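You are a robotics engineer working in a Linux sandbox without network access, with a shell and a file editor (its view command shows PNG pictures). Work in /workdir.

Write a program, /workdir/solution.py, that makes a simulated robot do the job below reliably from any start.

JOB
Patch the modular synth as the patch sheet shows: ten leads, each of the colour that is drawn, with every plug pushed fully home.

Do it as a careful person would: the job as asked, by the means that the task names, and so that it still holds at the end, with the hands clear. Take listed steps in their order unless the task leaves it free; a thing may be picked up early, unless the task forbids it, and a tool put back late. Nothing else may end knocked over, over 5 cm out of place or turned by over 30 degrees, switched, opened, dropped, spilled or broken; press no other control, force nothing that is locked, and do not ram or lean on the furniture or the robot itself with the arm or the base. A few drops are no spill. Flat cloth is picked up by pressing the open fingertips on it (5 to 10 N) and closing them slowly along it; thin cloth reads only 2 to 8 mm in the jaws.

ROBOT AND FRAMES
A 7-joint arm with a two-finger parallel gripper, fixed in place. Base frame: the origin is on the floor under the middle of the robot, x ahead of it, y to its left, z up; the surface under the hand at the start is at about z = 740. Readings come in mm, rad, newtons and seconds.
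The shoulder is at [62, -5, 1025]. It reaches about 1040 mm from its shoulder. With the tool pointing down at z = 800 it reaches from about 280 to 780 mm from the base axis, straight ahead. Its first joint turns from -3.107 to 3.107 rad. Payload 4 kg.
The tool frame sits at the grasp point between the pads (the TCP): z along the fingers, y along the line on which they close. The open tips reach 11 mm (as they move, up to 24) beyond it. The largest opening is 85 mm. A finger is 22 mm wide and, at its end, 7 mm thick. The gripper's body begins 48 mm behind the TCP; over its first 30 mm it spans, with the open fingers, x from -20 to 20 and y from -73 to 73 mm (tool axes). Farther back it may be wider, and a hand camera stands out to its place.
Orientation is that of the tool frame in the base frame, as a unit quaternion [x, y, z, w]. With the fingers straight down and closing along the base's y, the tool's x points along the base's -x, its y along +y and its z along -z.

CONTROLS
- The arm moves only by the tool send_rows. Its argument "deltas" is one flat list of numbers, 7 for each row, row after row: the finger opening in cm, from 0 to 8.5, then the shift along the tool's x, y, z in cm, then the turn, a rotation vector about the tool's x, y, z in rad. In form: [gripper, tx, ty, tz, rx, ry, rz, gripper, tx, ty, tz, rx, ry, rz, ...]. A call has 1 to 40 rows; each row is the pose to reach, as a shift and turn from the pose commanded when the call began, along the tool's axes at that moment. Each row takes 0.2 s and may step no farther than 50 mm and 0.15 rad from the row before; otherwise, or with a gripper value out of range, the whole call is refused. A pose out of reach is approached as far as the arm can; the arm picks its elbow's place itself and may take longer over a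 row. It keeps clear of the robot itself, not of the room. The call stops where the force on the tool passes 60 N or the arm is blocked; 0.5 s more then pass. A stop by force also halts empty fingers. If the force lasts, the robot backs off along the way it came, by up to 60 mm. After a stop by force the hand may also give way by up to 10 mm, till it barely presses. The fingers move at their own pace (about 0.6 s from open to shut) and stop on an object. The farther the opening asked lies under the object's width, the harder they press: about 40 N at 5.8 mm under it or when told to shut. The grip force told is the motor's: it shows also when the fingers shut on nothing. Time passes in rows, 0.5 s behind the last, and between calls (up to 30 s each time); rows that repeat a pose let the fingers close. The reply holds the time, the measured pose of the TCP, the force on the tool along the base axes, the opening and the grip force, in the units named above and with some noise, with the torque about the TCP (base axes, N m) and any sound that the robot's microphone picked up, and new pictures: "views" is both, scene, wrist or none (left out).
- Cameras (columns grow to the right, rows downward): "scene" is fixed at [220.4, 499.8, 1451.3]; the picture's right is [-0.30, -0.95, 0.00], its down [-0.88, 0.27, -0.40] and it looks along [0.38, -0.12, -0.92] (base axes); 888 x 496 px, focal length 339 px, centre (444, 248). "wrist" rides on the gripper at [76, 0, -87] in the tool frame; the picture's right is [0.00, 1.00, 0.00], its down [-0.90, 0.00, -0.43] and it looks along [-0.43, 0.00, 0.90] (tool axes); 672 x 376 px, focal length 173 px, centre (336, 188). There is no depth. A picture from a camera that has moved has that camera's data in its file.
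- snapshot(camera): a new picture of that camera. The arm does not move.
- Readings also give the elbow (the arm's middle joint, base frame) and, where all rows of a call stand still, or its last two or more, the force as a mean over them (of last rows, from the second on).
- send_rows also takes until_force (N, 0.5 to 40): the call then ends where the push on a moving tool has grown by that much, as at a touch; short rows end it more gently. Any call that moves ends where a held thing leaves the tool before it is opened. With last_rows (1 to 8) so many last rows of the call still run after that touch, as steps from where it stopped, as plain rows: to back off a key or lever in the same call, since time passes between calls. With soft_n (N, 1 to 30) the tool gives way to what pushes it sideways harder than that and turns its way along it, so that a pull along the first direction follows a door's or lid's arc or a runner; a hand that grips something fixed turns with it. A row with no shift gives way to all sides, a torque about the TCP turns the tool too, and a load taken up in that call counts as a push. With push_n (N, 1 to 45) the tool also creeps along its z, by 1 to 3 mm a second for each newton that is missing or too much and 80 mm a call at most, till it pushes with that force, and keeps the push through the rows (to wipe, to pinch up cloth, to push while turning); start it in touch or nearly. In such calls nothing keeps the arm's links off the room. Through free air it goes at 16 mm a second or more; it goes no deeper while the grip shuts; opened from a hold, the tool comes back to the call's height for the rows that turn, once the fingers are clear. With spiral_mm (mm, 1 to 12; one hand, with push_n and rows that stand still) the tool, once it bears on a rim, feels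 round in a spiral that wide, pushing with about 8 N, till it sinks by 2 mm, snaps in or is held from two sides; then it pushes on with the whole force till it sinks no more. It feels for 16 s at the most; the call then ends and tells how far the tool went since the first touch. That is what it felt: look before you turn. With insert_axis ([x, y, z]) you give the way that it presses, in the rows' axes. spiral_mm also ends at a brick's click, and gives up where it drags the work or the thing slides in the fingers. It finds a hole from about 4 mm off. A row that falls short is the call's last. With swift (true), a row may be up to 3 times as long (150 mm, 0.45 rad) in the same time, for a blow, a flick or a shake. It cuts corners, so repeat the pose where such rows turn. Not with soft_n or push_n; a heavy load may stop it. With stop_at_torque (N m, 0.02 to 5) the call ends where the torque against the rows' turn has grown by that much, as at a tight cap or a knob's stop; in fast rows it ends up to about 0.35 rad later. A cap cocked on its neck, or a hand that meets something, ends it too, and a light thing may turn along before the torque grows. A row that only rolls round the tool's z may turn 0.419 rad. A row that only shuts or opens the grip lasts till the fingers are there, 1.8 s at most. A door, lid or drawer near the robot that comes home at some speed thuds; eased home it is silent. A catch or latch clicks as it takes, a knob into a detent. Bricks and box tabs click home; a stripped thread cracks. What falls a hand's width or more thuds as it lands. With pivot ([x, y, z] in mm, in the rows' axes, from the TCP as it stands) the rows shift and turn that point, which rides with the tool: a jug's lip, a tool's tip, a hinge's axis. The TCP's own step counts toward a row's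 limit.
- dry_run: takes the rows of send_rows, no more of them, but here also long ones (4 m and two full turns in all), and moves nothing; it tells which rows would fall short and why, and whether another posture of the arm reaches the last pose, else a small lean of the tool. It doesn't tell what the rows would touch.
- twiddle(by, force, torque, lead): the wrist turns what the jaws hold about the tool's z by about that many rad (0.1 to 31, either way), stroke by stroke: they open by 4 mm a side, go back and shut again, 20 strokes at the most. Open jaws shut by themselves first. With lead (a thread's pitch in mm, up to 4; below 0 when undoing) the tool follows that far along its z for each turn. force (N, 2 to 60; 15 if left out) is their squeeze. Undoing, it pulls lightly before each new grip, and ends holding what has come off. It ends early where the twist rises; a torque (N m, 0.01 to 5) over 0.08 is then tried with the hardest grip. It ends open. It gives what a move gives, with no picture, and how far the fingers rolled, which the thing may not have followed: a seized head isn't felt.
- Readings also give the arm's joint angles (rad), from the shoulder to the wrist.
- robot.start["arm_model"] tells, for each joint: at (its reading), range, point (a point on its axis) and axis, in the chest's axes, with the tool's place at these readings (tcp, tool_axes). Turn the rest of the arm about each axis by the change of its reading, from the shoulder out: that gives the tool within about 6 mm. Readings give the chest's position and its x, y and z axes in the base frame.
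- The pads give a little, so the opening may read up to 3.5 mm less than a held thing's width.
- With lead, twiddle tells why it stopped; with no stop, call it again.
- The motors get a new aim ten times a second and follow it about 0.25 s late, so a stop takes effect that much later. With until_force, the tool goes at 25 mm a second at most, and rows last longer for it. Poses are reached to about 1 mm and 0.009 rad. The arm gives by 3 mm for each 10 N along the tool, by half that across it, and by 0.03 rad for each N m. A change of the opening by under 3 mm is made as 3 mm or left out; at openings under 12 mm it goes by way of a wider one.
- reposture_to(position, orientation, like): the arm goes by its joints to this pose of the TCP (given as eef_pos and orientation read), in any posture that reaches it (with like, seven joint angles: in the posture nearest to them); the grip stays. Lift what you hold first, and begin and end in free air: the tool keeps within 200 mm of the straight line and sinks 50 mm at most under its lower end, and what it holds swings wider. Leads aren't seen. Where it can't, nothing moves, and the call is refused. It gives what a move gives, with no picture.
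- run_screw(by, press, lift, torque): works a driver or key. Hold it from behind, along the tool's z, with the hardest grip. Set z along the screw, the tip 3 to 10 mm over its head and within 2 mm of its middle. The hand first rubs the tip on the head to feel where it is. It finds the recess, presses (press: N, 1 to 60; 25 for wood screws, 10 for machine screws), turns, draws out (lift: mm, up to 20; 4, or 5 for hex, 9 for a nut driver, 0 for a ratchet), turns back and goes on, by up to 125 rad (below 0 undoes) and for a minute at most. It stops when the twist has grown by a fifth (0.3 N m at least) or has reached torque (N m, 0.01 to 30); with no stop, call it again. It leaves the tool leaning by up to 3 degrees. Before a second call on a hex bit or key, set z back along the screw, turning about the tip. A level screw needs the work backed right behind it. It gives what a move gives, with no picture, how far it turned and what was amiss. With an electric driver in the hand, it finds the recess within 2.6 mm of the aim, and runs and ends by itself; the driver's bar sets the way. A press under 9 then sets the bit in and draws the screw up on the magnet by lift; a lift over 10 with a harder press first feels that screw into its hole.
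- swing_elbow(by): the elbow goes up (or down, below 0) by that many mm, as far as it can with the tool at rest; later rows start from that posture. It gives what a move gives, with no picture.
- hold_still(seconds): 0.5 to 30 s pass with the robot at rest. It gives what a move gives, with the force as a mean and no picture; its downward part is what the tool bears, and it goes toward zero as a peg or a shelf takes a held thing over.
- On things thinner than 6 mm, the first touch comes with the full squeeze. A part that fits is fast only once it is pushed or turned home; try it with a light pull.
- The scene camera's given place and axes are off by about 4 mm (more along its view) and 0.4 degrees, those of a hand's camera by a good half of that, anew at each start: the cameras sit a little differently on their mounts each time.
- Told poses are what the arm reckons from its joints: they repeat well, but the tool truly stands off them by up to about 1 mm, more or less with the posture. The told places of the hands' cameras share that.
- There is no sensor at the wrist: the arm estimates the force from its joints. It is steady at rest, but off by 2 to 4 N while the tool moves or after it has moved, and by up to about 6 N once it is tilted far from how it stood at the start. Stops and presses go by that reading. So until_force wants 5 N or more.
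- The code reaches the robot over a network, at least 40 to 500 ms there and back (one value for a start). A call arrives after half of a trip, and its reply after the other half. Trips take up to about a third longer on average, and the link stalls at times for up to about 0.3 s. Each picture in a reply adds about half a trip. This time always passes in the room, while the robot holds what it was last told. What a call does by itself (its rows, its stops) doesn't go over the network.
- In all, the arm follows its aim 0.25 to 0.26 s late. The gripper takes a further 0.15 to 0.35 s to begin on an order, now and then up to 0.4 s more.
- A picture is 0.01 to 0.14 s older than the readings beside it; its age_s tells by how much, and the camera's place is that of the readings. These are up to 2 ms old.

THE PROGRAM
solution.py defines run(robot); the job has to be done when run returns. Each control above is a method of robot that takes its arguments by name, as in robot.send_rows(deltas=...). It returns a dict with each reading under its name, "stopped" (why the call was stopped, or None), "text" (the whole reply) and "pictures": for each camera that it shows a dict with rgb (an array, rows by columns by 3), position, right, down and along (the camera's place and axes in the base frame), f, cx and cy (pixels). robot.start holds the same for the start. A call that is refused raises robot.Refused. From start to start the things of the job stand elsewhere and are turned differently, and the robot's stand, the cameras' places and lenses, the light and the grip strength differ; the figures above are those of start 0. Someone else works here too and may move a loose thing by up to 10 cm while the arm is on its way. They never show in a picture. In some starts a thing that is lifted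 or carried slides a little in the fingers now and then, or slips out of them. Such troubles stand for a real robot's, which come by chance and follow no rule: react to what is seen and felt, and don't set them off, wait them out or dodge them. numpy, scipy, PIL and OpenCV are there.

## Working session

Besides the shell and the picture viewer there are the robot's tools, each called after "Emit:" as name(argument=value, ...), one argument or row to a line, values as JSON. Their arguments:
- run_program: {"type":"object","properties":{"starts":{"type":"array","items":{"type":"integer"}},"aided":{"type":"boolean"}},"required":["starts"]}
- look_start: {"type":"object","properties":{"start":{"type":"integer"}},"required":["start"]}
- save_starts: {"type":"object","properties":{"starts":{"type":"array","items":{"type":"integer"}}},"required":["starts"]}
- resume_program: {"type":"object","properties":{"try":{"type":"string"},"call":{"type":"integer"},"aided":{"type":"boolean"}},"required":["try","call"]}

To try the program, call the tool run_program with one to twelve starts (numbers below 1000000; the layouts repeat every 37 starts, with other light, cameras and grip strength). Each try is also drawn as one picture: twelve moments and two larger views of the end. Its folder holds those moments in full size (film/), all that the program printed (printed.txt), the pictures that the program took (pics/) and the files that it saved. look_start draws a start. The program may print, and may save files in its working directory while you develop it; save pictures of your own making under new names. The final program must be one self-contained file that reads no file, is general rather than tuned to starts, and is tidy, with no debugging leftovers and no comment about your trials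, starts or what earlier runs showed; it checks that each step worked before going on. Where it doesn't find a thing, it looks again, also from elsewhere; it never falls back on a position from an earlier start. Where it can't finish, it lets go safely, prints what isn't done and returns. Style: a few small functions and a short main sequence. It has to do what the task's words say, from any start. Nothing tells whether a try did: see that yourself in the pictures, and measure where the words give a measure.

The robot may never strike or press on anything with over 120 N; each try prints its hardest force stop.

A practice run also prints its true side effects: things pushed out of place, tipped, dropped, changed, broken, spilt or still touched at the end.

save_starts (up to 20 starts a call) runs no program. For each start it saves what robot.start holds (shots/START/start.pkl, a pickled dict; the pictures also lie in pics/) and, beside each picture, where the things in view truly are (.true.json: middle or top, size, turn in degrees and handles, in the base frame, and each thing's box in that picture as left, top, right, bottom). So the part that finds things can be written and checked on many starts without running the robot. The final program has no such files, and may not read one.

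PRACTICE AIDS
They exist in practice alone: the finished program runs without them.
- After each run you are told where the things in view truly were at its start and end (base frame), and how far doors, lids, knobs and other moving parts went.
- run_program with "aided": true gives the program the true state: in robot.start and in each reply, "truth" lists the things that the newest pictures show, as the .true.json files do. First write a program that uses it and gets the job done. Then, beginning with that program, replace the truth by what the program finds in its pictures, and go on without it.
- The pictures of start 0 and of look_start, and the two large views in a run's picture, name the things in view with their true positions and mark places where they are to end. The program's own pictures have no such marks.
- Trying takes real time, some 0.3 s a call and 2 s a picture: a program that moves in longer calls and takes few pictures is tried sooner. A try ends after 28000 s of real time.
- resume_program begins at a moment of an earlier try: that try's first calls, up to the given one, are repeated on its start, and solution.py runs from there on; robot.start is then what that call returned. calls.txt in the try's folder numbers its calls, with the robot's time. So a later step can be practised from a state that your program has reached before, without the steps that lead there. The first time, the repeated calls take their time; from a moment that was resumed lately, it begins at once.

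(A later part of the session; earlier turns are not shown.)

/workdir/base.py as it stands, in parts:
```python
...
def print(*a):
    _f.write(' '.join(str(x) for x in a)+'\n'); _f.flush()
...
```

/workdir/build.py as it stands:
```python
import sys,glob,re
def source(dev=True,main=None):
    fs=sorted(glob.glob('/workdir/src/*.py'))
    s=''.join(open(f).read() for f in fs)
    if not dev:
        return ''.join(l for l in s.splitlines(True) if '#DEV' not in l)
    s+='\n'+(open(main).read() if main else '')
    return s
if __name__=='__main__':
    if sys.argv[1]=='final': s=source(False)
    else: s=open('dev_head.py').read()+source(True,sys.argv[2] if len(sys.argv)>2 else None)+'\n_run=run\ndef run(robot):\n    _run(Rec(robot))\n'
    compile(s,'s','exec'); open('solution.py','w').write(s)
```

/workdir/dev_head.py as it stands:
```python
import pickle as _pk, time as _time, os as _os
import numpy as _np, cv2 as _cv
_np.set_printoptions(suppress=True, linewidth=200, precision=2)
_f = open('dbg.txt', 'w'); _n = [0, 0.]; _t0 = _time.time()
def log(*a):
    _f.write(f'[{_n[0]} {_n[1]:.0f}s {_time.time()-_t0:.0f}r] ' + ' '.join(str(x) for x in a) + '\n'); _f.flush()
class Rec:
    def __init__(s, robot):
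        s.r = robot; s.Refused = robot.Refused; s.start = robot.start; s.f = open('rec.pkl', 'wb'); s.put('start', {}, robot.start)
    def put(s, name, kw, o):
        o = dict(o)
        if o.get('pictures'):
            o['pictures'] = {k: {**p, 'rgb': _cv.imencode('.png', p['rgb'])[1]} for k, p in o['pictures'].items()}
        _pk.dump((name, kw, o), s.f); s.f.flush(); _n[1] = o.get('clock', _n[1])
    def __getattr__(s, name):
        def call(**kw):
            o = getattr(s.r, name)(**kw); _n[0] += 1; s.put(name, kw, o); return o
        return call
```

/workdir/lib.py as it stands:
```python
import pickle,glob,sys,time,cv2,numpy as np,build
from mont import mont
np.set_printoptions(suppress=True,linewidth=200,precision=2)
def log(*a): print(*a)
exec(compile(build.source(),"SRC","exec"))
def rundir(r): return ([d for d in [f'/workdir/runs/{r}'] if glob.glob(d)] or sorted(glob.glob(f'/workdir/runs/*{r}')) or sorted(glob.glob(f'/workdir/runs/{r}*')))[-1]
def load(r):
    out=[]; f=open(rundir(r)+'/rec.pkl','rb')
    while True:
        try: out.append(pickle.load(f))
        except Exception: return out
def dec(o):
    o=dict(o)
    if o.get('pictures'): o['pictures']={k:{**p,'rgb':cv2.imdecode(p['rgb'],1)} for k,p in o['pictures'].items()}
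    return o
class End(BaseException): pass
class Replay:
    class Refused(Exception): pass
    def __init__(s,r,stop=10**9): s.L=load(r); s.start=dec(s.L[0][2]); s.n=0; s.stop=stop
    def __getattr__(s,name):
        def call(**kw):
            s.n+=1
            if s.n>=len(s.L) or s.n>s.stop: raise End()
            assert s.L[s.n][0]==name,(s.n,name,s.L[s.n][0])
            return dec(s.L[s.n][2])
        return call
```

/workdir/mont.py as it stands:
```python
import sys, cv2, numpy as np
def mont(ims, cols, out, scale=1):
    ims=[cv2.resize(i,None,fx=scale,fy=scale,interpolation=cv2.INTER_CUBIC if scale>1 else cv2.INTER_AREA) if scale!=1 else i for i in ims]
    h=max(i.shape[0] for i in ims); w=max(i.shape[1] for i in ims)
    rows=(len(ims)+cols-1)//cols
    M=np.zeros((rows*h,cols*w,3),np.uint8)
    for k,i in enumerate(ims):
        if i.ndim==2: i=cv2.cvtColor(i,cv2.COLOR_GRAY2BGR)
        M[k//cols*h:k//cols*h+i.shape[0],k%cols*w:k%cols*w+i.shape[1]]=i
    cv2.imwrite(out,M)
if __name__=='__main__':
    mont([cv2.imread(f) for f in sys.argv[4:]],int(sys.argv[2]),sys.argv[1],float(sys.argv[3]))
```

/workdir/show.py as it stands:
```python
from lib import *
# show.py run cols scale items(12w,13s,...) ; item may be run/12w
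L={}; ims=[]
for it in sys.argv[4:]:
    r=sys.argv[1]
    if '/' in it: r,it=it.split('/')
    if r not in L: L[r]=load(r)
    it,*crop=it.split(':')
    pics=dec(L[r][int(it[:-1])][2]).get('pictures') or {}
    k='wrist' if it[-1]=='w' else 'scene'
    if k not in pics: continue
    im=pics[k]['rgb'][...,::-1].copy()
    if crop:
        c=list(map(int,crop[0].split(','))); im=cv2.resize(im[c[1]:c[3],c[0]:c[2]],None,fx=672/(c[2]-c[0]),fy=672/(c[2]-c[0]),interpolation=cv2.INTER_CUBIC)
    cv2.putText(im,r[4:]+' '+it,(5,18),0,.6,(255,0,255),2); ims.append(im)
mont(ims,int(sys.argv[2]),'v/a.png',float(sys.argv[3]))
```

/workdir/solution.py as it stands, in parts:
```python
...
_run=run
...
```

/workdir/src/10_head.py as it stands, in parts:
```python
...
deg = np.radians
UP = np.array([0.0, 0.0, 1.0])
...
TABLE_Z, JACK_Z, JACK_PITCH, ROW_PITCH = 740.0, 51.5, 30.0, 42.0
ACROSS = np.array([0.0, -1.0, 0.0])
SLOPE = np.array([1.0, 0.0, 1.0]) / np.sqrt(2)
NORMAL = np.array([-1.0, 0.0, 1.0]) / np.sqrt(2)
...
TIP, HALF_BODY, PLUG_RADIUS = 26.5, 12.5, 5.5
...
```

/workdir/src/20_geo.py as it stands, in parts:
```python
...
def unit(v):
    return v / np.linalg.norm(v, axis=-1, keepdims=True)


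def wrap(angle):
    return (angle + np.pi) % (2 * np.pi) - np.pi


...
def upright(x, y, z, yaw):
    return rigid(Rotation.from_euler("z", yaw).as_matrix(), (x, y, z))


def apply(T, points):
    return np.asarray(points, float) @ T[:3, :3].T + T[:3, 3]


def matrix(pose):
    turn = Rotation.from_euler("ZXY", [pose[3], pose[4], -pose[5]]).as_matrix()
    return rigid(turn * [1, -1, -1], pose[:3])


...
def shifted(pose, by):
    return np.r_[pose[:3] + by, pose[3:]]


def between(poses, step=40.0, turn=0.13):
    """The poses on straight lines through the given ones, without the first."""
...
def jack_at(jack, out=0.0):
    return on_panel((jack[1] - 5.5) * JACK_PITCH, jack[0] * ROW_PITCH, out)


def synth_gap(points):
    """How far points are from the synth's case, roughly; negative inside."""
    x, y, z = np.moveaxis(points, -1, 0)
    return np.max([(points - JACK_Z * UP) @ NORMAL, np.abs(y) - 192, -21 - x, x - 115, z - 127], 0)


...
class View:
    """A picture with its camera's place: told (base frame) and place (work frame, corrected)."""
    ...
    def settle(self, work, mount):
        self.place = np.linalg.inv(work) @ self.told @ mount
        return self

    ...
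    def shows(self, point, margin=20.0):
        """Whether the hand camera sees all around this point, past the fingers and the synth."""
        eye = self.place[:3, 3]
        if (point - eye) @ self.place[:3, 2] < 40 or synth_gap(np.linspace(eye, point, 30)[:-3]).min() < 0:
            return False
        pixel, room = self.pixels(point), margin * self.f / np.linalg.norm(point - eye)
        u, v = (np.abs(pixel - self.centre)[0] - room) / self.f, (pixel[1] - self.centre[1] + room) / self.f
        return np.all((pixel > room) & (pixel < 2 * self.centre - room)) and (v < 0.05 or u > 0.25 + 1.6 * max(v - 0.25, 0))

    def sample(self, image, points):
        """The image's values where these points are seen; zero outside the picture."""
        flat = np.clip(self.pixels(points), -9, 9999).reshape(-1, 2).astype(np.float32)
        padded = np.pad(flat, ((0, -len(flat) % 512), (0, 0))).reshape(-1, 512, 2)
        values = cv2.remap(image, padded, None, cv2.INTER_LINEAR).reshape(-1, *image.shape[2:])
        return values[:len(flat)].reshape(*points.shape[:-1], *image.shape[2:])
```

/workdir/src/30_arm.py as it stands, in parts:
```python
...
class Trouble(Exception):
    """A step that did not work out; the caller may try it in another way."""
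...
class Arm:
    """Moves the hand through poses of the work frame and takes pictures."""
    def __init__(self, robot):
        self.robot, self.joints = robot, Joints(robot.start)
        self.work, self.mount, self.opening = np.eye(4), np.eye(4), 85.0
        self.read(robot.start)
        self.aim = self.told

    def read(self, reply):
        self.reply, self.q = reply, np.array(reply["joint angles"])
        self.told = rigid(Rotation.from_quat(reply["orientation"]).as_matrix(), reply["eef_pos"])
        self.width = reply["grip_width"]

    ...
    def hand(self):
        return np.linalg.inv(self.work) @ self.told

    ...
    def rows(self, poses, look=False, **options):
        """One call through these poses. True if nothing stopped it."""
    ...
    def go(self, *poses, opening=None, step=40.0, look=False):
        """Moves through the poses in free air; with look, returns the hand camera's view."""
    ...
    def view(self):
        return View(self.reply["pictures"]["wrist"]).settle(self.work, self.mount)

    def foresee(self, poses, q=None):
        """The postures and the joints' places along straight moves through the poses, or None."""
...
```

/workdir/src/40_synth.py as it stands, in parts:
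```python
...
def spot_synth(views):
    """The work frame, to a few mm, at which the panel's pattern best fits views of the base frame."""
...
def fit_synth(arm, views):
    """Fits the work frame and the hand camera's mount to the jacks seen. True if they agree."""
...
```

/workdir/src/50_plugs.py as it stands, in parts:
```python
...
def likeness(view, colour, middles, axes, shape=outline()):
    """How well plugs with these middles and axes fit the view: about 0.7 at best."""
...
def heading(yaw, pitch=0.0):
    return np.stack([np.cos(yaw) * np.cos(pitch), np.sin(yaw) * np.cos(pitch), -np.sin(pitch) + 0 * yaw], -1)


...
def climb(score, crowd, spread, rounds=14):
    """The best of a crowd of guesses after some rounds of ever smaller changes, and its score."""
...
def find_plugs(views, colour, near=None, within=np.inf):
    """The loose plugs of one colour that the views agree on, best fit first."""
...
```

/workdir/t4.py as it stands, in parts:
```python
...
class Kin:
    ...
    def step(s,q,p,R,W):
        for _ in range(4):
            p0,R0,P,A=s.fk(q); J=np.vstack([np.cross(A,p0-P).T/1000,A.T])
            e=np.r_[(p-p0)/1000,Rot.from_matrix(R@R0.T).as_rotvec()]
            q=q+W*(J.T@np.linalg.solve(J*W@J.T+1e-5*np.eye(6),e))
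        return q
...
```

```bash
cd /workdir && cat > t8.py <<'E'
from lib import *
from scipy.optimize import minimize
S=pickle.load(open('S.pkl','rb'))
ims=[]
for s in (0,1,3,8,10,12,23):
    work,mount,V,P=S[s]
    sc=View(Replay(f'007_start{s}').start['pictures']['scene']).settle(work,np.eye(4))
    def pts(p,a,u):
        x0,lean,yaw=p
        q=np.stack([u*np.sin(lean),-a,u*np.cos(lean)],-1)
        return apply(upright(x0,0,0,yaw),q)
    a,u=np.meshgrid(np.arange(-200,200,4.),np.arange(330,130,-4.))
    vs=[V[11],V[10],sc]
    G=[cv2.GaussianBlur(v.rgb.astype(np.float32),(0,0),1.5) for v in vs]
    def cost(p):
        I=[v.sample(g,pts(p,a,u)) for v,g in zip(vs,G)]; c=0
        for i,j in ((0,1),(0,2),(1,2)):
            m=(I[i].sum(2)>20)&(I[j].sum(2)>20)
            if m.sum()<300: continue
            A,B=[(x-cv2.GaussianBlur(x,(0,0),4))[cv2.erode(m.astype(np.uint8),np.ones((7,7)))>0].ravel() for x in (I[i],I[j])]
            if len(A)>100: c-=np.corrcoef(A,B)[0,1]
        return c
    best=min(((cost((x,l,y)),x,l,y) for x in range(100,220,6) for l in deg(np.arange(5,35,3)) for y in deg([-3,0,3])))
    r=minimize(lambda p:cost(p*[10,.05,.05]),np.array(best[1:])/[10,.05,.05],method='Nelder-Mead'); p=r.x*[10,.05,.05]
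    print(s,r.fun,p[0],np.degrees(p[1:]))
    a,u=np.meshgrid(np.arange(-300,300,1.4),np.arange(470,0,-1.4))
    if s in(0,1,8): ims+=[v.sample(v.rgb,pts(p,a,u))[...,::-1] for v in (V[11],sc)]
mont(ims[::2]+ims[1::2],3,'v/a.png',1)
E
timeout 500 python3 t8.py
```

```text
0 -1.3011900981155624 99.0728981177957 [24.02  2.92]Traceback (most recent call last):
  File "/workdir/t8.py", line 13, in <module>
    vs=[V[11],V[10],sc]
        ~^^^^
IndexError: list index out of range
```

View /workdir/v/a.png

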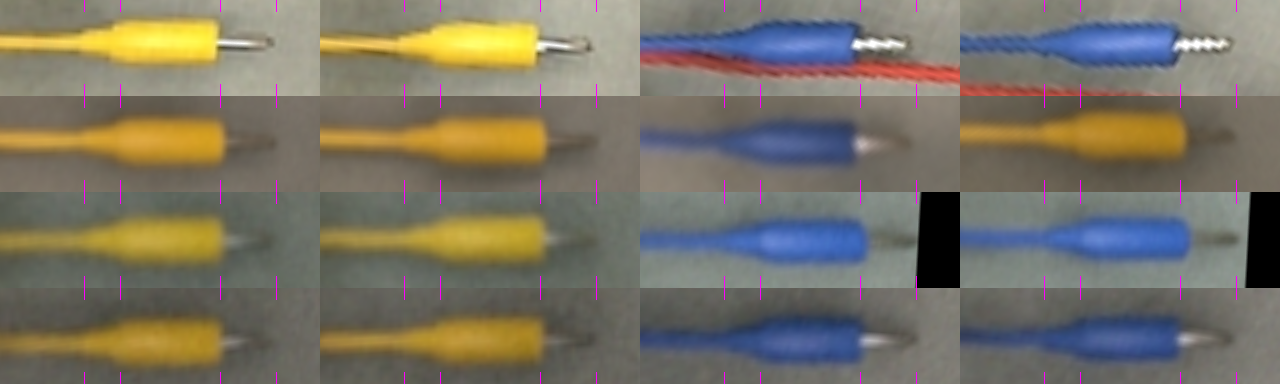

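```bash
cd /workdir && sed -i 's/vs=\[V\[11\],V\[10\],sc\]/hi=[v for v in V if v.place[2,3]>320]; vs=[hi[min(1,len(hi)-1)],hi[0] if len(hi)>1 else V[2],sc]; print(len(V),len(hi))/; s/(V\[11\],sc)/(vs[0],sc)/; s/range(100,220,6)/range(76,200,8)/' t8.py && timeout 560 python3 t8.py; grep -h -i -A12 "sheet" shots/0/pics/000_scene.true.json | head -30
```

```text
12 2
0 -1.3532752800281191 115.73164654168653 [20.32  0.  ]
11 2
1 -0.5991023937856778 134.0889183225666 [4.83 2.88]
12 2
3 -2.4572403061581847 111.60727310441871 [31.79  0.  ]
12 2
8 -2.492685271810668 115.61260400308998 [29.72  0.  ]
12 2
10 -2.1963723551844936 103.66733444358087 [27.5  0. ]
12 2
12 -2.3572672108539843 74.42720560594984 [29.86  0.  ]
12 2
23 -1.9432078281851035 98.94923506056188 [26.85 -3.13]
```

View /workdir/v/a.png

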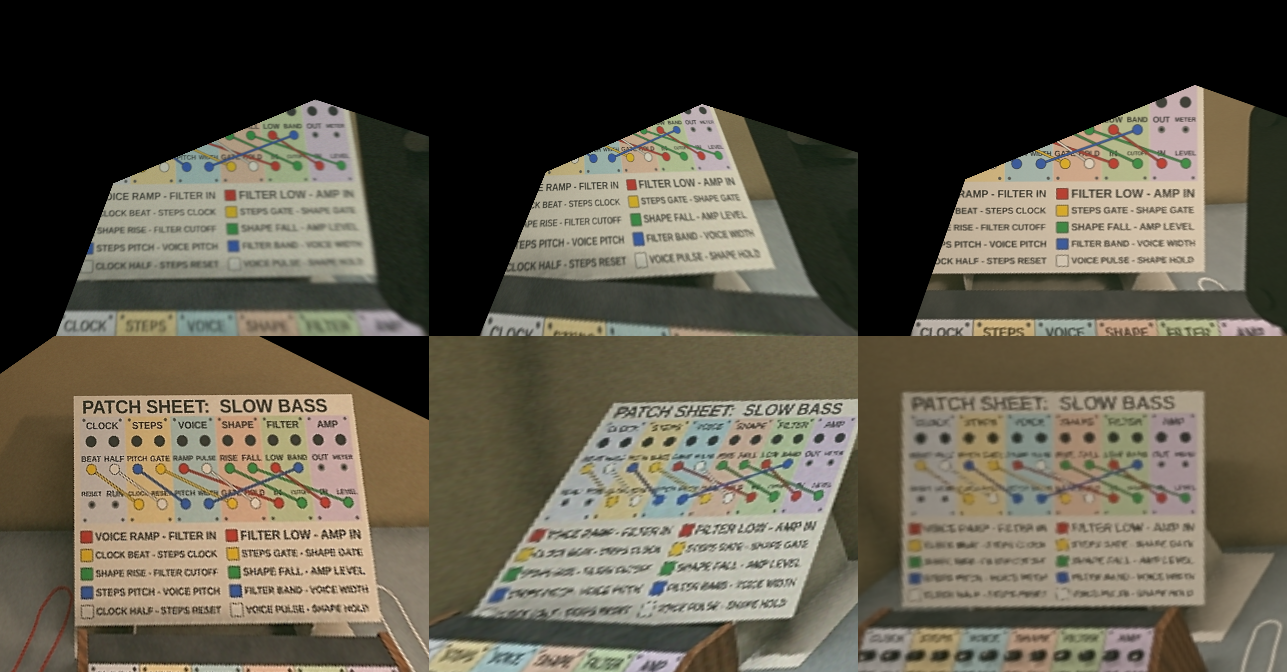

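```bash
cd /workdir && cat > src/60_plan.py <<'E'

# ---------------------------------------------------------------- planning

def room_gap(points):
    """How far points are from the table, the synth with its knobs, the sheet and the walls."""
    x, y, z = np.moveaxis(points, -1, 0)
    up, out = (points - JACK_Z * UP) @ SLOPE, (points - JACK_Z * UP) @ NORMAL
    knobs = np.max([out - 16, np.abs(up - 76) - 9, np.abs(y) - 175], 0)
    sheet = np.max([0.87 * (65 - x) + 0.5 * z, 110 - x, np.abs(y) - 250, z - 360], 0)
    return np.min([z, synth_gap(points), knobs, sheet, 375 - y, 320 - x], 0)


def is_clear(step, balls=np.array(HAND_BALLS, float)):
    pose, _, joints = step
    links = np.linspace(joints[[1, 3]], joints[[3, 5]], 6)
    return np.all(room_gap(apply(matrix(pose), balls[:, :3])) > balls[:, 3]) and np.all(room_gap(links) > 55)


def can_go(arm, poses, q=None):
    """The posture at the end of straight moves through the poses, if they are smooth and clear."""
    q = arm.q if q is None else q
    if not is_clear((poses[-1], None, np.full((7, 3), (0, 0, 999)))):
        return None
    steps = arm.foresee(poses, q)
    if steps is None or not all(map(is_clear, steps)):
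        return None
    postures = np.array([q] + [step[1] for step in steps])
    return postures[-1] if np.abs(np.diff(postures, axis=0)).max(initial=0) < 0.5 else None


def route(arm, *ends, height=TRAVEL_Z):
    """Poses that lead up, across and down to the ends, or None."""
    here, there = arm.pose, ends[0]
    near = np.linalg.norm((here - there)[:2]) < 60 and np.abs(here - there)[3:].sum() < 0.5
    for top, straighten in ((0 if near else height, 0), (height, 1), (height + 70, 1)):
        top = max(top, here[2], there[2])
        over = [np.r_[pose[:2], top, pose[3], pose[4:] * (1 - straighten)] for pose in (here, there)]
        path = [np.r_[here[:2], max(here[2], top - 90), here[3:]], *over, np.r_[there[:2], max(there[2], top - 90), there[3:]], *ends]
        if can_go(arm, [here, *path]) is not None:
            return path
    return None


def viewpoint(target, yaw, lean, distance):
    """The hand pose at which the camera sees the target above the fingers, from the side given by lean."""
    pose = np.array([0, 0, 0, yaw, 0, lean])
    return shifted(pose, target - apply(matrix(pose), (76 - 0.15 * distance, 0, distance - 87)))


def grasp_pose(plug, yaw, roll, tilt):
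    """The hand pose that takes a plug by the back half of its body, as deep as the table allows."""
    pose = np.array([0, 0, 0, yaw, roll, tilt])
    turn, slant = matrix(pose)[:3, :3], tilt + plug[4]
    along = -6.5 * np.clip(slant / deg(35), 0, 1)
    pinch = np.array([-11, 0, 24]) + 6.0 * np.array([1, 0, -1]) + (5 * np.clip(1 - slant / deg(35), 0, 1), 0, 0)
    pose = shifted(pose, plug[:3] + along * heading(*plug[3:5]) - turn @ pinch)
    lowest = apply(matrix(pose), list(itertools.product((-11, 11), (-17, 17), (24,))))[:, 2].min()
    return shifted(pose, -turn[:, 2] / turn[2, 2] * min(lowest - 0.5, 0))
E
python3 - <<'E'
s=open('/workdir/src/10_head.py').read()
s+='''
# The hand as balls (x, y, z, radius) in the tool frame, and the height at which it passes over the leads.
HAND_BALLS = [(x, side * y, z, r) for side in (-1, 1) for x, y, z, r in [
    (-11, 14, 24, -2), (11, 14, 24, -2), (0, 10, -10, 14), (0, 26, -30, 20), (0, 42, -62, 27), (45, 22, -153, 30)]]
HAND_BALLS += [(83, 0, -101, 21), (-42, 0, -94, 24)] + [(0, 0, -z, 42 + z / 30) for z in range(100, 311, 42)]
TRAVEL_Z = 230.0
'''
open('/workdir/src/10_head.py','w').write(s)
s=open('/workdir/src/30_arm.py').read()
s=s.replace('''        return View(self.reply["pictures"]["wrist"]).settle(self.work, self.mount)
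''','''        view = View(self.reply["pictures"]["wrist"]).settle(self.work, self.mount)
        view.grey = self.grey
        return view
''').replace("self.work, self.mount, self.opening = np.eye(4), np.eye(4), 85.0","self.work, self.mount, self.opening, self.grey = np.eye(4), np.eye(4), 85.0, None")
open('/workdir/src/30_arm.py','w').write(s)
E
cat > m_x1.py <<'E'
P=lambda x,y,z,a=0,r=0,t=0: np.r_[x,y,z,deg([a,r,t])]
def setup(robot):
    arm=Arm(robot)
    arm.work=spot_synth([View(p) for p in robot.start['pictures'].values()])
    arm.go(P(-130,0,300,60),opening=22)
    views=[arm.go(p,look=True) for p in [P(-90,-60,160,75,0,5),P(-40,-120,160,40,0,30),P(-10,0,150,0,0,30),P(-90,0,170,0,0,10),P(-40,120,160,-40,0,30),P(-90,60,160,-75,0,5)]]
    fit_synth(arm,views)
    v=arm.go(P(-170,0,170),look=True); g=np.mgrid[-220:-40:5,-300:300:5,0:1].reshape(3,-1).T; arm.grey=v.grey=np.median(v.sample(v.rgb,g),0)
    return arm,v
def closer(arm,plug,colour):
    views=[]
    for yaw,lean,d in ((-.5,.4,230),(.5,.4,230),(0,0,220)):
        r=route(arm,viewpoint(plug[:3],yaw,lean,d),height=150)
        if r: views.append(arm.go(*r,look=True))
    pl=find_plugs(views,colour,plug,25); log('closer',pl)
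    return pl[0],views
def pick(arm,plug,colour,tilts=(50,45,40)):
    plug,views=closer(arm,plug,colour)
    for t,d in [(t,d) for d in (0,15,-15,25,-25) for t in tilts]:
        g=grasp_pose(plug,wrap(plug[3])+deg(d),0,deg(t)-plug[4]); pre=shifted(g,12*UP-50*matrix(g)[:3,2])
        r=route(arm,pre,shifted(g,12*UP),g)
        if r: break
    else: raise Trouble('no grasp')
    log('grasp',t,d,g)
    views.append(arm.go(*r[:-2],opening=22,look=True))
    plug=find_plugs(views,colour,plug,25)[0]; log('again',plug)
    g=grasp_pose(plug,wrap(plug[3])+deg(d),0,deg(t)-plug[4])
    arm.go(shifted(g,12*UP)); arm.rows(between([arm.pose,g],4),until_force=7); log('down',arm.reply['stopped'],arm.force,arm.hand[:3,3]-g[:3])
    arm.opening=0; arm.rows([arm.pose]*2,look=True); log('width',arm.width,arm.reply['gripper_force'],arm.force)
    inv=np.linalg.inv(arm.hand); m=apply(inv,plug[:3]); m[1]=0; slant=deg(t); ax=np.array([np.cos(slant),0,np.sin(slant)])
    v=arm.go(shifted(arm.pose,25*UP),look=True)
    H=arm.hand
    def sc(x): return likeness(v,colour,apply(H,m+np.outer(x[:,0],ax)+np.outer(x[:,1],[0,1,0])),unit(ax+np.outer(x[:,2],[0,1,0]))@H[:3,:3].T)
    x,f=climb(sc,np.zeros((1,3)),np.array([2,1,.05])); log('inhand',m,x,f)
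    return m+x[0]*ax+[0,x[1],0],ax
def seat(held,jack,out,across=0,up=0):
    m,ax=held; pose=P(0,0,0); pose[5]=np.arctan2(ax[2],ax[0])-deg(45)
    return shifted(pose,jack_at(jack,out)+across*ACROSS+up*SLOPE-apply(matrix(pose),m+TIP*ax))
def depth(arm,held,jack):
    d=apply(arm.hand,held[0]+TIP*held[1])-jack_at(jack); F=arm.force
    return np.array([d@ACROSS,d@SLOPE,d@NORMAL]),np.array([F@ACROSS,F@SLOPE,F@NORMAL])
def insert(arm,held,jack):
    r=route(arm,seat(held,jack,45),seat(held,jack,8)); arm.go(*r,look=True)
    for o in (4,2,0,-2,-4,-6,-8,-10,-12,-14,-16,-18,-20,-22,-24,-26):
        arm.rows([seat(held,jack,o)]*3,look=o in(-12,-18)); d,F=depth(arm,held,jack); log(o,d,F,arm.width,[l for l in arm.reply['text'].split('\n') if 'sound' in l.lower() or 'heard' in l.lower()])
        if F[2]>28 or (F[2]>12 and d[2]>-3): break
    log(arm.reply['text'])
    arm.rows([seat(held,jack,d[2]+1)]*3,look=True); log('relax',*depth(arm,held,jack))
    arm.opening=17; arm.rows([arm.pose]*2)
    arm.go(shifted(arm.pose,30*UP),look=True)
    arm.go(shifted(arm.pose,120*UP),look=True)
def run(robot):
    arm,v=setup(robot)
    pl=find_plugs([v],'white'); log(pl)
    pl=find_plugs([v],'yellow'); log(pl)
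    plug=min(pl,key=lambda p:p[1]); other=[p for p in pl if p[1]>plug[1]+60]
    held=pick(arm,plug,'yellow')
    insert(arm,held,(0,6))
    v=arm.go(P(-150,0,230),look=True); robot.snapshot(camera='scene')
    pl=[p for p in find_plugs([v],'yellow') if all(np.linalg.norm((p-o)[:3])>15 for o in other)]; log(pl)
    held=pick(arm,pl[0],'yellow')
    insert(arm,held,(1,3))
    v=arm.go(P(-150,0,230),look=True); arm.go(P(-120,-150,200,80,0,25),look=True); robot.snapshot(camera='scene')
E
python3 build.py dev m_x1.py
```

```text
(no output)
```

Emit:
run_program(
  starts=[1],
)

```text
start 1: the program crashed; ended at 28 s after 10 calls; force stops 0; side effects: none; picture: runs/008_start1/film.png
truly, at the start (base frame, mm): yellow patch lead middle [308.0, 83.0, 744.0]; yellow patch plug middle [394.0, 117.0, 746.0], turned 101.0 degrees; yellow patch plug middle [404.0, 89.0, 745.0], turned 100.0 degrees; blue patch lead middle [356.0, -104.0, 743.0]; blue patch plug middle [447.0, -81.0, 745.0], turned 94.0 degrees; blue patch plug middle [449.0, -114.0, 745.0], turned 94.0 degrees; yellow patch lead middle [453.0, 379.0, 743.0]; yellow patch plug middle [541.0, 414.0, 745.0], turned 101.0 degrees; yellow patch plug middle [548.0, 381.0, 745.0], turned 102.0 degrees; red patch lead middle [711.0, 381.0, 743.0]; red patch plug middle [617.0, 380.0, 745.0], turned 101.0 degrees; red patch plug middle [623.0, 347.0, 745.0], turned 101.0 degrees; green patch lead middle [346.0, -20.0, 743.0]; green patch plug middle [440.0, -12.0, 745.0], turned 84.0 degrees; green patch plug middle [437.0, -46.0, 745.0], turned 84.0 degrees; green patch lead middle [369.0, 113.0, 743.0]
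truly, at the end (base frame, mm): yellow patch lead middle [308.0, 83.0, 744.0]; yellow patch plug middle [394.0, 117.0, 746.0], turned 101.0 degrees; yellow patch plug middle [404.0, 89.0, 745.0], turned 100.0 degrees; blue patch lead middle [356.0, -104.0, 743.0]; blue patch plug middle [447.0, -81.0, 745.0], turned 94.0 degrees; blue patch plug middle [449.0, -114.0, 745.0], turned 94.0 degrees; yellow patch lead middle [453.0, 379.0, 743.0]; yellow patch plug middle [541.0, 414.0, 745.0], turned 101.0 degrees; yellow patch plug middle [548.0, 381.0, 745.0], turned 102.0 degrees; red patch plug middle [617.0, 380.0, 745.0], turned 101.0 degrees; green patch lead middle [346.0, -20.0, 743.0]; green patch plug middle [440.0, -12.0, 745.0], turned 84.0 degrees; green patch plug middle [437.0, -46.0, 745.0], turned 84.0 degrees; green patch lead middle [369.0, 113.0, 743.0]; green patch plug middle [446.0, 160.0, 745.0], turned 106.0 degrees; green patch plug middle [465.0, 129.0, 745.0], turned 109.0 degrees
Traceback (most recent call last):
  File "solution.py", line 603, in run
    _run(Rec(robot))
    ~~~~^^^^^^^^^^^^
  File "solution.py", line 593, in run
    held=pick(arm,plug,'yellow')
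  File "solution.py", line 559, in pick
    else: raise Trouble('no grasp')
          ^^^^^^^^^^^^^^^^^^^^^^^^^
<run_path>.Trouble: no grasp
```

Emit:
run_program(
  starts=[0],
)

```text
start 0: the program crashed; ended at 39 s after 16 calls; force stops 0; side effects: patch yellow b is still touched; picture: runs/009_start0/film.png
truly, at the start (base frame, mm): yellow patch lead middle [345.0, 366.0, 743.0]; yellow patch plug middle [397.0, 445.0, 745.0], turned 136.0 degrees; yellow patch plug middle [421.0, 421.0, 745.0], turned 136.0 degrees; blue patch lead middle [519.0, 236.0, 743.0]; blue patch plug middle [579.0, 309.0, 745.0], turned 130.0 degrees; blue patch plug middle [600.0, 283.0, 745.0], turned 130.0 degrees; yellow patch lead middle [144.0, 522.0, 743.0]; yellow patch plug middle [217.0, 581.0, 745.0], turned 118.0 degrees; yellow patch plug middle [233.0, 551.0, 745.0], turned 118.0 degrees; red patch lead middle [468.0, 787.0, 743.0]; red patch plug middle [377.0, 775.0, 745.0], turned 108.0 degrees; red patch plug middle [384.0, 742.0, 745.0], turned 109.0 degrees; green patch lead middle [421.0, 221.0, 743.0]; green patch plug middle [465.0, 304.0, 745.0], turned 142.0 degrees; green patch plug middle [491.0, 283.0, 745.0], turned 142.0 degrees; green patch lead middle [315.0, 443.0, 743.0]
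truly, at the end (base frame, mm): yellow patch lead middle [345.0, 366.0, 750.0]; yellow patch plug middle [396.0, 445.0, 745.0], turned 136.0 degrees; yellow patch plug middle [420.0, 420.0, 771.0], turned 136.0 degrees; blue patch lead middle [519.0, 236.0, 743.0]; blue patch plug middle [579.0, 309.0, 745.0], turned 130.0 degrees; blue patch plug middle [600.0, 283.0, 745.0], turned 130.0 degrees; yellow patch lead middle [144.0, 522.0, 743.0]; yellow patch plug middle [217.0, 581.0, 745.0], turned 118.0 degrees; yellow patch plug middle [233.0, 551.0, 745.0], turned 118.0 degrees; red patch lead middle [468.0, 787.0, 743.0]; red patch plug middle [377.0, 775.0, 745.0], turned 108.0 degrees; red patch plug middle [384.0, 742.0, 745.0], turned 109.0 degrees; green patch lead middle [421.0, 221.0, 743.0]; green patch plug middle [465.0, 304.0, 745.0], turned 142.0 degrees; green patch plug middle [491.0, 283.0, 745.0], turned 142.0 degrees; green patch lead middle [315.0, 443.0, 743.0]
Traceback (most recent call last):
  File "solution.py", line 603, in run
    _run(Rec(robot))
    ~~~~^^^^^^^^^^^^
  File "solution.py", line 594, in run
    insert(arm,held,(0,6))
    ~~~~~~^^^^^^^^^^^^^^^^
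  File "solution.py", line 579, in insert
    r=route(arm,seat(held,jack,45),seat(held,jack,8)); arm.go(*r,look=True)
                                                       ~~~~~~^^^^^^^^^^^^^^
TypeError: <run_path>.Arm.go() argument after * must be an iterable, not NoneType
```

```bash
cd /workdir && cut -c1-400 runs/009_start0/dbg.txt
```

```text
[7 15s 12r] fit [-4.58 -1.22  0.44  0.01  0.82  3.02  4.95 -0.    0.    0.  ] 131 0.16
[8 20s 14r] [array([-70.29, -99.11,   5.2 ,   0.06,   0.02,   0.87]), array([ -66.94, -133.55,    4.58,    0.07,   -0.  ,    0.82])]
[8 20s 14r] [array([-151.19,  261.77,    7.35,   -0.38,   -0.13,    0.6 ]), array([-160.08,  226.46,   10.2 ,   -0.39,   -0.16,    0.58]), array([-115.72,   37.58,   14.8 ,    0.02,   -0.05,    0.53]), array([-115.2 ,    4.75,    8.6 ,    0.02,   -0.24,    0.52])]
[11 29s 20r] closer [array([-114.85,    4.86,    6.08,    0.03,    0.05,    0.56])]
[11 29s 20r] grasp 50 0 [-133.98    4.35   24.86    0.03    0.      0.83]
[12 34s 23r] again [-114.85    4.86    6.08    0.03    0.05    0.56]
[14 36s 24r] down None [ 2.65 -1.72  1.  ] [-0.24  0.48 -0.1 ]
[15 38s 26r] width 10.8 39.6 [ 2.61 -1.54  1.45]
[16 38s 27r] inhand [-0.74  0.   26.58] [-0.47 -0.78  0.  ] 0.69849956
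```

```bash
cd /workdir && python3 - <<'E'
s=open('build.py').read()
s=s.replace("def run(robot):\\n    _run(Rec(robot))\\n","def run(robot):\\n    import traceback\\n    try: _run(Rec(robot))\\n    except Exception: log(traceback.format_exc()); print(\"CRASH\")\\n")
open('build.py','w').write(s)
E
cat > t9.py <<'E'
from lib import *
exec(open('m_x1.py').read())
for t in (35,40,45,50,55,60):
  g=grasp_pose(np.array([0,0,5.5,0,0]),0,0,deg(t)); m=apply(np.linalg.inv(matrix(g)),[0,0,5.5]); held=(m,np.array([np.cos(deg(t)),0,np.sin(deg(t))]))
  B=np.array(HAND_BALLS,float)
  for j in ((0,6),(1,6)):
    print(t,j,m,(room_gap(apply(matrix(seat(held,j,-14)),B[:,:3]))-B[:,3]).round()[[0,1,2,3,4,5,12,13,14,15,16]])
E
python3 t9.py; cat runs/009_start0/calls.txt | tail -3 | cut -c1-200
```

```text
35 (0, 6) [ 0.32  0.   25.83] [25.  7. 19.  9. 20. 57. 23. 76. 24. 46. 69.]
35 (1, 6) [ 0.32  0.   25.83] [25.  7.  3.  9. 20. 72. 28. 76. 24. 48. 81.]
40 (0, 6) [-0.02  0.   26.69] [25.  8. 22. 13. 26. 52. 32. 82. 33. 58. 84.]
40 (1, 6) [-0.02  0.   26.69] [25.  8.  6. 13. 26. 88. 41. 82. 33. 58. 84.]
45 (0, 6) [-0.4   0.   27.53] [24.  9. 25. 17. 33. 62. 41. 88. 41. 69. 98.]
45 (1, 6) [-0.4   0.   27.53] [24.  9.  9. 17. 33. 87. 54. 88. 41. 69. 98.]
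50 (0, 6) [-0.82  0.   28.35] [ 24.  10.  27.  21.  38.  76.  41.  93.  49.  80. 111.]
50 (1, 6) [-0.82  0.   28.35] [ 24.  10.  11.  21.  38.  79.  68.  93.  49.  80. 111.]
55 (0, 6) [-1.27  0.   29.18] [ 24.  12.  29.  24.  43.  89.  38.  97.  56.  89. 122.]
55 (1, 6) [-1.27  0.   29.18] [ 24.  12.  14.  24.  43.  89.  80.  97.  56.  89. 122.]
60 (0, 6) [-1.75  0.   30.02] [ 24.  13.  31.  28.  48. 102.  47. 100.  63.  98. 133.]
60 (1, 6) [-1.75  0.   30.02] [ 24.  13.  16.  28.  48. 102.  75. 100.  63.  98. 133.]
14 36.1 s send_rows
15 37.5 s send_rows
16 38.4 s send_rows
```

```bash
cd /workdir && cat > t9.py <<'E'
from lib import *
exec(open('m_x1.py').read())
_c=can_go
def can_go(arm,poses,q=None):
    r=_c(arm,poses,q)
    if r is None:
        st=arm.foresee(poses)
        print('FAIL',np.array(poses))
        for s in st or []: print(s[0],s[1],is_clear(s))
    return r
run(Replay('009_start0'))
E
python3 t9.py 2>&1 | head -50
```

```text
fit [-4.58 -1.22  0.44  0.01  0.82  3.02  4.95 -0.    0.    0.  ] 131 0.16
[array([-70.29, -99.11,   5.2 ,   0.06,   0.02,   0.87]), array([ -66.94, -133.55,    4.58,    0.07,   -0.  ,    0.82])]
[array([-151.19,  261.77,    7.35,   -0.38,   -0.13,    0.6 ]), array([-160.08,  226.46,   10.2 ,   -0.39,   -0.16,    0.58]), array([-115.72,   37.58,   14.8 ,    0.02,   -0.05,    0.53]), array([-115.2 ,    4.75,    8.6 ,    0.02,   -0.24,    0.52])]
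closer [array([-114.85,    4.86,    6.08,    0.03,    0.05,    0.56])]
grasp 50 0 [-133.98    4.35   24.86    0.03    0.      0.83]
again [-114.85    4.86    6.08    0.03    0.05    0.56]
down None [ 2.65 -1.72  1.  ] [-0.24  0.48 -0.1 ]
width 10.8 39.6 [ 2.61 -1.54  1.45]
inhand [-0.74  0.   26.58] [-0.47 -0.78  0.  ] 0.69849956
Traceback (most recent call last):
  File "/workdir/t9.py", line 11, in <module>
    run(Replay('009_start0'))
    ~~~^^^^^^^^^^^^^^^^^^^^^^
  File "<string>", line 58, in run
  File "<string>", line 43, in insert
TypeError: lib.Arm.go() argument after * must be an iterable, not NoneType
```

```bash
cd /workdir && sed -i 's/^run(Replay/import lib; lib.can_go=can_go\nrun(Replay/' t9.py && python3 t9.py 2>&1 | tail -n +10 | head -40; python3 show.py 009_start0 2 1 11w 12w 15w 16w
```

```text
FAIL [[-133.98    4.35   49.86    0.03    0.      0.83]
 [-133.98    4.35  140.      0.03    0.      0.83]
 [-133.98    4.35  230.      0.03    0.      0.83]
 [ -51.81  -15.78  230.      0.      0.      0.09]
 [ -51.81  -15.78  140.      0.      0.      0.09]
 [ -51.81  -15.78  128.27    0.      0.      0.09]
 [ -25.65  -15.78  102.11    0.      0.      0.09]]
[-133.98    4.35   94.93    0.03    0.      0.83] [ 1.29  0.71  0.51  2.34  0.24 -0.69 -0.49] True
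[-133.98    4.35  140.      0.03    0.      0.83] [ 1.31  0.56  0.53  2.32  0.29 -0.53 -0.49] True
[-133.98    4.35  185.      0.03    0.      0.83] [ 1.33  0.42  0.53  2.28  0.33 -0.35 -0.49] True
[-133.98    4.35  230.      0.03    0.      0.83] [ 1.33  0.29  0.51  2.22  0.37 -0.17 -0.5 ] True
[-113.44   -0.68  230.      0.02    0.      0.64] [ 0.76  0.33 -0.15  1.96  0.48  0.24 -0.54] True
[-92.9   -5.72 230.     0.01   0.     0.46] [ 0.59  0.44 -0.38  1.69  0.38  0.61 -0.39] True
[-72.35 -10.75 230.     0.01   0.     0.27] [ 0.59  0.59 -0.42  1.39  0.33  0.95 -0.3 ] True
[-51.81 -15.78 230.     0.     0.     0.09] [ 0.64  0.76 -0.41  1.03  0.3   1.31 -0.23] True
[-51.81 -15.78 185.     0.     0.     0.09] [ 0.63  0.79 -0.4   1.12  0.31  1.2  -0.25] True
[-51.81 -15.78 140.     0.     0.     0.09] [ 0.63  0.84 -0.39  1.19  0.33  1.09 -0.27] True
[-51.81 -15.78 128.27   0.     0.     0.09] [ 0.63  0.85 -0.38  1.21  0.34  1.06 -0.27] True
[-25.65 -15.78 102.11   0.     0.     0.09] [ 0.65  0.94 -0.37  1.11  0.35  1.07 -0.26] True
FAIL [[-133.98    4.35   49.86    0.03    0.      0.83]
 [-133.98    4.35  140.      0.03    0.      0.83]
 [-133.98    4.35  230.      0.03    0.      0.  ]
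 [ -51.81  -15.78  230.      0.      0.      0.  ]
 [ -51.81  -15.78  140.      0.      0.      0.09]
 [ -51.81  -15.78  128.27    0.      0.      0.09]
 [ -25.65  -15.78  102.11    0.      0.      0.09]]
[-133.98    4.35   94.93    0.03    0.      0.83] [ 1.29  0.71  0.51  2.34  0.24 -0.69 -0.49] True
[-133.98    4.35  140.      0.03    0.      0.83] [ 1.31  0.56  0.53  2.32  0.29 -0.53 -0.49] True
[-133.98    4.35  162.5     0.03    0.      0.62] [ 1.    0.42  0.13  2.1   0.49  0.01 -0.59] True
[-133.98    4.35  185.      0.03    0.      0.41] [ 0.53  0.47 -0.5   1.84  0.56  0.53 -0.58] True
[-133.98    4.35  207.5     0.03    0.      0.21] [ 0.48  0.56 -0.61  1.57  0.44  0.94 -0.43] True
[-133.98    4.35  230.      0.03    0.      0.  ] [ 0.54  0.67 -0.61  1.27  0.38  1.31 -0.35] True
[-92.9   -5.72 230.     0.01   0.     0.  ] [ 0.57  0.76 -0.59  1.09  0.4   1.4  -0.32] True
[-51.81 -15.78 230.     0.     0.     0.  ] [ 0.61  0.86 -0.57  0.88  0.42  1.49 -0.27] True
[-51.81 -15.78 185.     0.     0.     0.04] [ 0.58  0.86 -0.56  1.05  0.44  1.3  -0.31] True
[-51.81 -15.78 140.     0.     0.     0.09] [ 0.56  0.87 -0.55  1.19  0.47  1.12 -0.35] True
[-51.81 -15.78 128.27   0.     0.     0.09] [ 0.56  0.88 -0.54  1.2   0.48  1.09 -0.36] True
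[-25.65 -15.78 102.11   0.     0.     0.09] [ 0.59  0.97 -0.53  1.1   0.49  1.1  -0.34] True
FAIL [[-133.98    4.35   49.86    0.03    0.      0.83]
 [-133.98    4.35  210.      0.03    0.      0.83]
```

View /workdir/v/a.png

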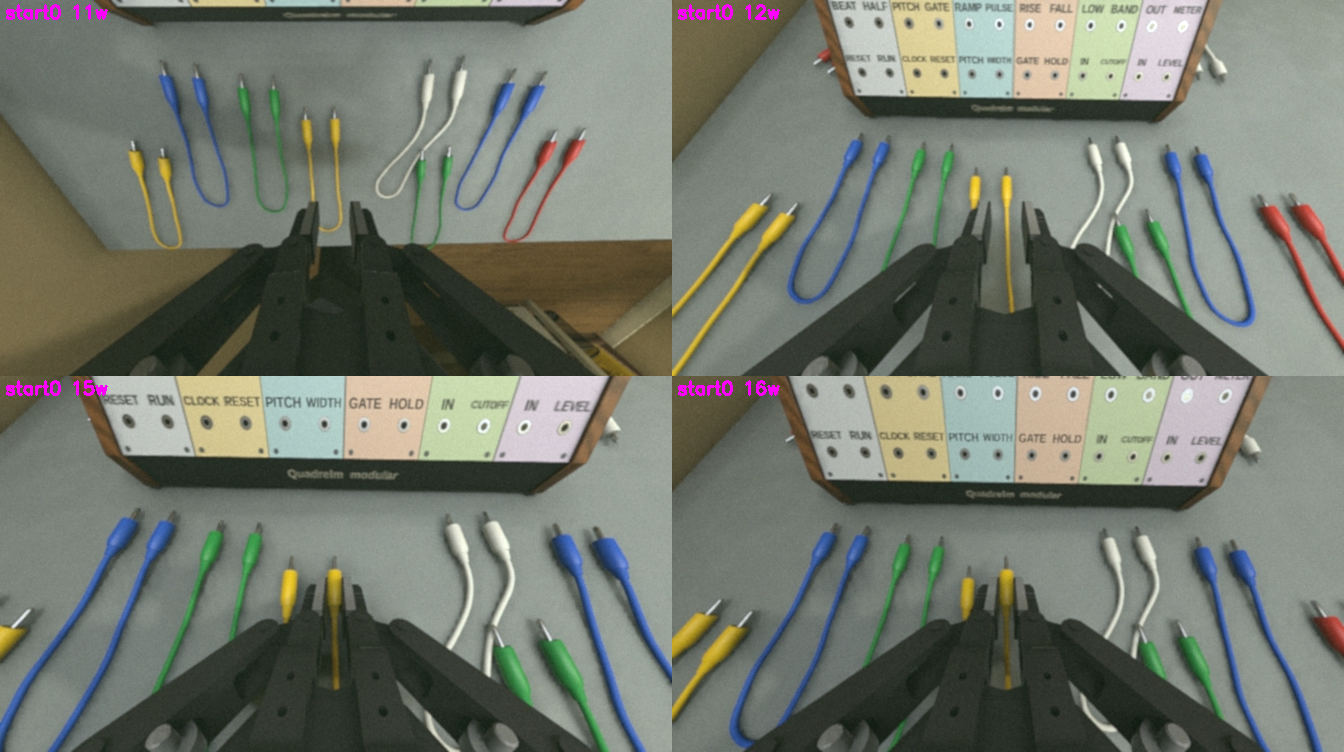

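```bash
cd /workdir && sed -i 's/max(initial=0) < 0.5/max(initial=0) < 0.9/' src/60_plan.py && sed -i 's/(v < 0.05 or u/(v < 0.13 or u/' src/20_geo.py && python3 build.py dev m_x1.py
```

```text
(no output)
```

Emit:
run_program(
  starts=[0],
)

```text
start 0: the program ran to its end; ended at 114 s after 61 calls; force stops 0; side effects: none; picture: runs/010_start0/film.png
truly, at the start (base frame, mm): yellow patch lead middle [345.0, 366.0, 743.0]; yellow patch plug middle [397.0, 445.0, 745.0], turned 136.0 degrees; yellow patch plug middle [421.0, 421.0, 745.0], turned 136.0 degrees; blue patch lead middle [519.0, 236.0, 743.0]; blue patch plug middle [579.0, 309.0, 745.0], turned 130.0 degrees; blue patch plug middle [600.0, 283.0, 745.0], turned 130.0 degrees; yellow patch lead middle [144.0, 522.0, 743.0]; yellow patch plug middle [217.0, 581.0, 745.0], turned 118.0 degrees; yellow patch plug middle [233.0, 551.0, 745.0], turned 118.0 degrees; red patch lead middle [468.0, 787.0, 743.0]; red patch plug middle [377.0, 775.0, 745.0], turned 108.0 degrees; red patch plug middle [384.0, 742.0, 745.0], turned 109.0 degrees; green patch lead middle [421.0, 221.0, 743.0]; green patch plug middle [465.0, 304.0, 745.0], turned 142.0 degrees; green patch plug middle [491.0, 283.0, 745.0], turned 142.0 degrees; green patch lead middle [315.0, 443.0, 743.0]
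truly, at the end (base frame, mm): yellow patch lead middle [382.0, 524.0, 853.0]; yellow patch plug middle [388.0, 479.0, 757.0], turned 151.0 degrees; yellow patch plug middle [470.0, 565.0, 827.0], turned 138.0 degrees; blue patch lead middle [519.0, 236.0, 743.0]; blue patch plug middle [579.0, 309.0, 745.0], turned 130.0 degrees; blue patch plug middle [600.0, 283.0, 745.0], turned 130.0 degrees; yellow patch lead middle [144.0, 522.0, 743.0]; yellow patch plug middle [217.0, 581.0, 745.0], turned 118.0 degrees; yellow patch plug middle [233.0, 551.0, 745.0], turned 118.0 degrees; red patch lead middle [468.0, 787.0, 743.0]; red patch plug middle [377.0, 775.0, 745.0], turned 108.0 degrees; red patch plug middle [384.0, 742.0, 745.0], turned 109.0 degrees; green patch lead middle [421.0, 221.0, 743.0]; green patch plug middle [465.0, 304.0, 746.0], turned 142.0 degrees; green patch plug middle [491.0, 283.0, 745.0], turned 142.0 degrees; green patch lead middle [315.0, 443.0, 743.0]
```

```bash
cd /workdir && cut -c1-300 runs/010_start0/dbg.txt | tail -n +4
```

```text
[11 31s 23r] closer [array([-115.34,    4.82,    6.4 ,    0.03,    0.07,    0.56])]
[11 31s 23r] grasp 50 0 [-133.62    4.2    25.04    0.03    0.      0.81]
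[12 35s 26r] again [-115.34    4.71    6.51    0.03    0.1     0.58]
[14 38s 27r] down None [1.41 0.31 1.  ] [ 0.06  0.05 -0.16]
[15 39s 28r] width 10.8 39.8 [ 1.38 -0.05  1.01]
[16 40s 29r] inhand [-0.67  0.   25.44] [ 0.18 -0.55  0.01] 0.69866157
[18 46s 37r] 4 [0.22 0.75 4.57] [ 1.28  0.69 -0.26] 10.8 []
[19 48s 38r] 2 [0.48 1.05 2.86] [ 1.64 -0.28 -0.42] 10.8 []
[20 49s 40r] 0 [-0.18  0.26  0.39] [ 2.17  0.02 -0.16] 10.8 []
[21 50s 42r] -2 [ 0.12  0.84 -0.34] [ 2.03 -0.    2.3 ] 10.8 []
[22 51s 43r] -4 [ 0.13  0.83 -0.36] [ 2.05 -0.53  8.06] 10.8 []
[23 52s 45r] -6 [ 0.13  0.79 -0.38] [ 1.6  -0.48 13.76] 10.8 []
[23 52s 45r] clock: 52.4
eef_pos: [502.4, 471.6, 836.2]
orientation: [0.926, 0.375, 0.038, -0.014]
ft_force: [-6.1, -8.1, 9.3]
mean force: [-6.13, -8.14, 9.39]
torque: [0.07, 0.33, -0.02]
grip_width: 10.8
gripper_force: 39.5
joint angles: [0.763, 0.937, -0.126, 1.07, 0.126, 1.063, -0.122]
elbow: [308.0, 230.1, 1274.9]
joints allow a turn about the tool's z of: [3.491, -3.665]
chest position: [-0.4, -0.3, 1024.9]
chest axes: [[1.0, 0.0, 0.0003], [0.0, 1.0, 0.0003], [-0.0003, -0.0003, 1.0]]
[24 54s 47r] relax [0.17 0.85 1.07] [ 1.99 -0.42 -0.42]
[29 59s 52r] [array([-44.21, -10.42,  12.39,   0.67,   0.4 ,   0.5 ])]
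[32 69s 60r] closer [array([-43.95, -10.81,   7.59,   0.69,   0.08,   0.56])]
[32 69s 60r] grasp 50 0 [-56.78 -21.46  25.18   0.69   0.     0.79]
[33 74s 63r] again [-43.81 -10.83   7.3    0.69   0.13   0.58]
[35 77s 65r] down None [ 0.87 -1.26  3.1 ] [ 0.25 -0.58  0.43]
[36 78s 67r] width 10.8 40.2 [ 0.84 -1.26  3.15]
[37 79s 69r] inhand [-0.97  0.   24.59] [ 0.04 -0.33 -0.02] 0.67033243
[39 85s 78r] 4 [0.72 0.14 4.34] [ 1.22  1.02 -0.01] 10.8 []
[40 87s 80r] 2 [1.2  0.08 2.57] [ 1.52  0.42 -0.43] 10.8 []
[41 88s 82r] 0 [0.6  0.14 0.24] [ 1.54  1.36 -0.63] 10.8 []
[42 89s 85r] -2 [ 0.87  0.21 -1.1 ] [1.91 0.44 0.23] 10.8 []
[43 90s 87r] -4 [ 0.79  0.03 -1.03] [ 2.87 -0.85  4.96] 10.8 []
[44 91s 88r] -6 [ 0.75 -0.83 -4.5 ] [ 2.11 -1.01  4.07] 10.8 []
[45 93s 90r] -8 [ 0.81 -0.74 -5.3 ] [ 2.11 -2.11  4.59] 10.8 []
[46 94s 91r] -10 [ 0.64 -0.85 -8.02] [ 1.41 -1.38  4.01] 10.8 []
[47 95s 94r] -12 [ 0.57 -0.77 -8.01] [ 1.39 -1.65  7.43] 10.8 []
[48 96s 95r] -14 [ 0.38 -0.01 -8.99] [ 2.53 -1.68  9.65] 10.8 []
[49 98s 97r] -16 [ 0.27 -0.2  -9.97] [ 1.92 -2.3  12.24] 10.8 []
[50 99s 99r] -18 [  0.47   0.31 -10.76] [ 2.6  -1.83 14.09] 10.8 []
[51 100s 101r] -20 [  0.39   0.87 -14.88] [ 2.1  -0.64 10.17] 10.8 ['heard: snap']
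[52 101s 102r] -22 [  0.36   0.95 -14.88] [ 2.4  -0.75 13.39] 10.8 []
[53 102s 104r] -24 [  0.37   0.86 -14.9 ] [ 2.37 -1.59 17.06] 10.8 []
[54 104s 106r] -26 [  0.38   0.93 -14.95] [ 2.95 -2.96 23.14] 10.8 []
[54 104s 106r] clock: 103.6
eef_pos: [469.5, 564.9, 855.0]
orientation: [0.927, 0.374, 0.032, -0.012]
ft_force: [-11.3, -15.0, 14.4]
mean force: [-11.23, -14.94, 14.27]
torque: [-0.24, 0.61, -0.02]
grip_width: 10.8
gripper_force: 39.9
joint angles: [0.831, 1.108, -0.417, 0.686, 0.401, 1.335, -0.33]
elbow: [316.7, 272.9, 1214.9]
joints allow a turn about the tool's z of: [2.967, -3.491]
chest position: [-0.4, -0.5, 1024.8]
chest axes: [[1.0, 0.0, 0.0005], [0.0, 1.0, 0.0006], [-0.0005, -0.0006, 1.0]]
[55 105s 108r] relax [  0.37   1.22 -14.88] [-0.8   2.1  -2.18]
```

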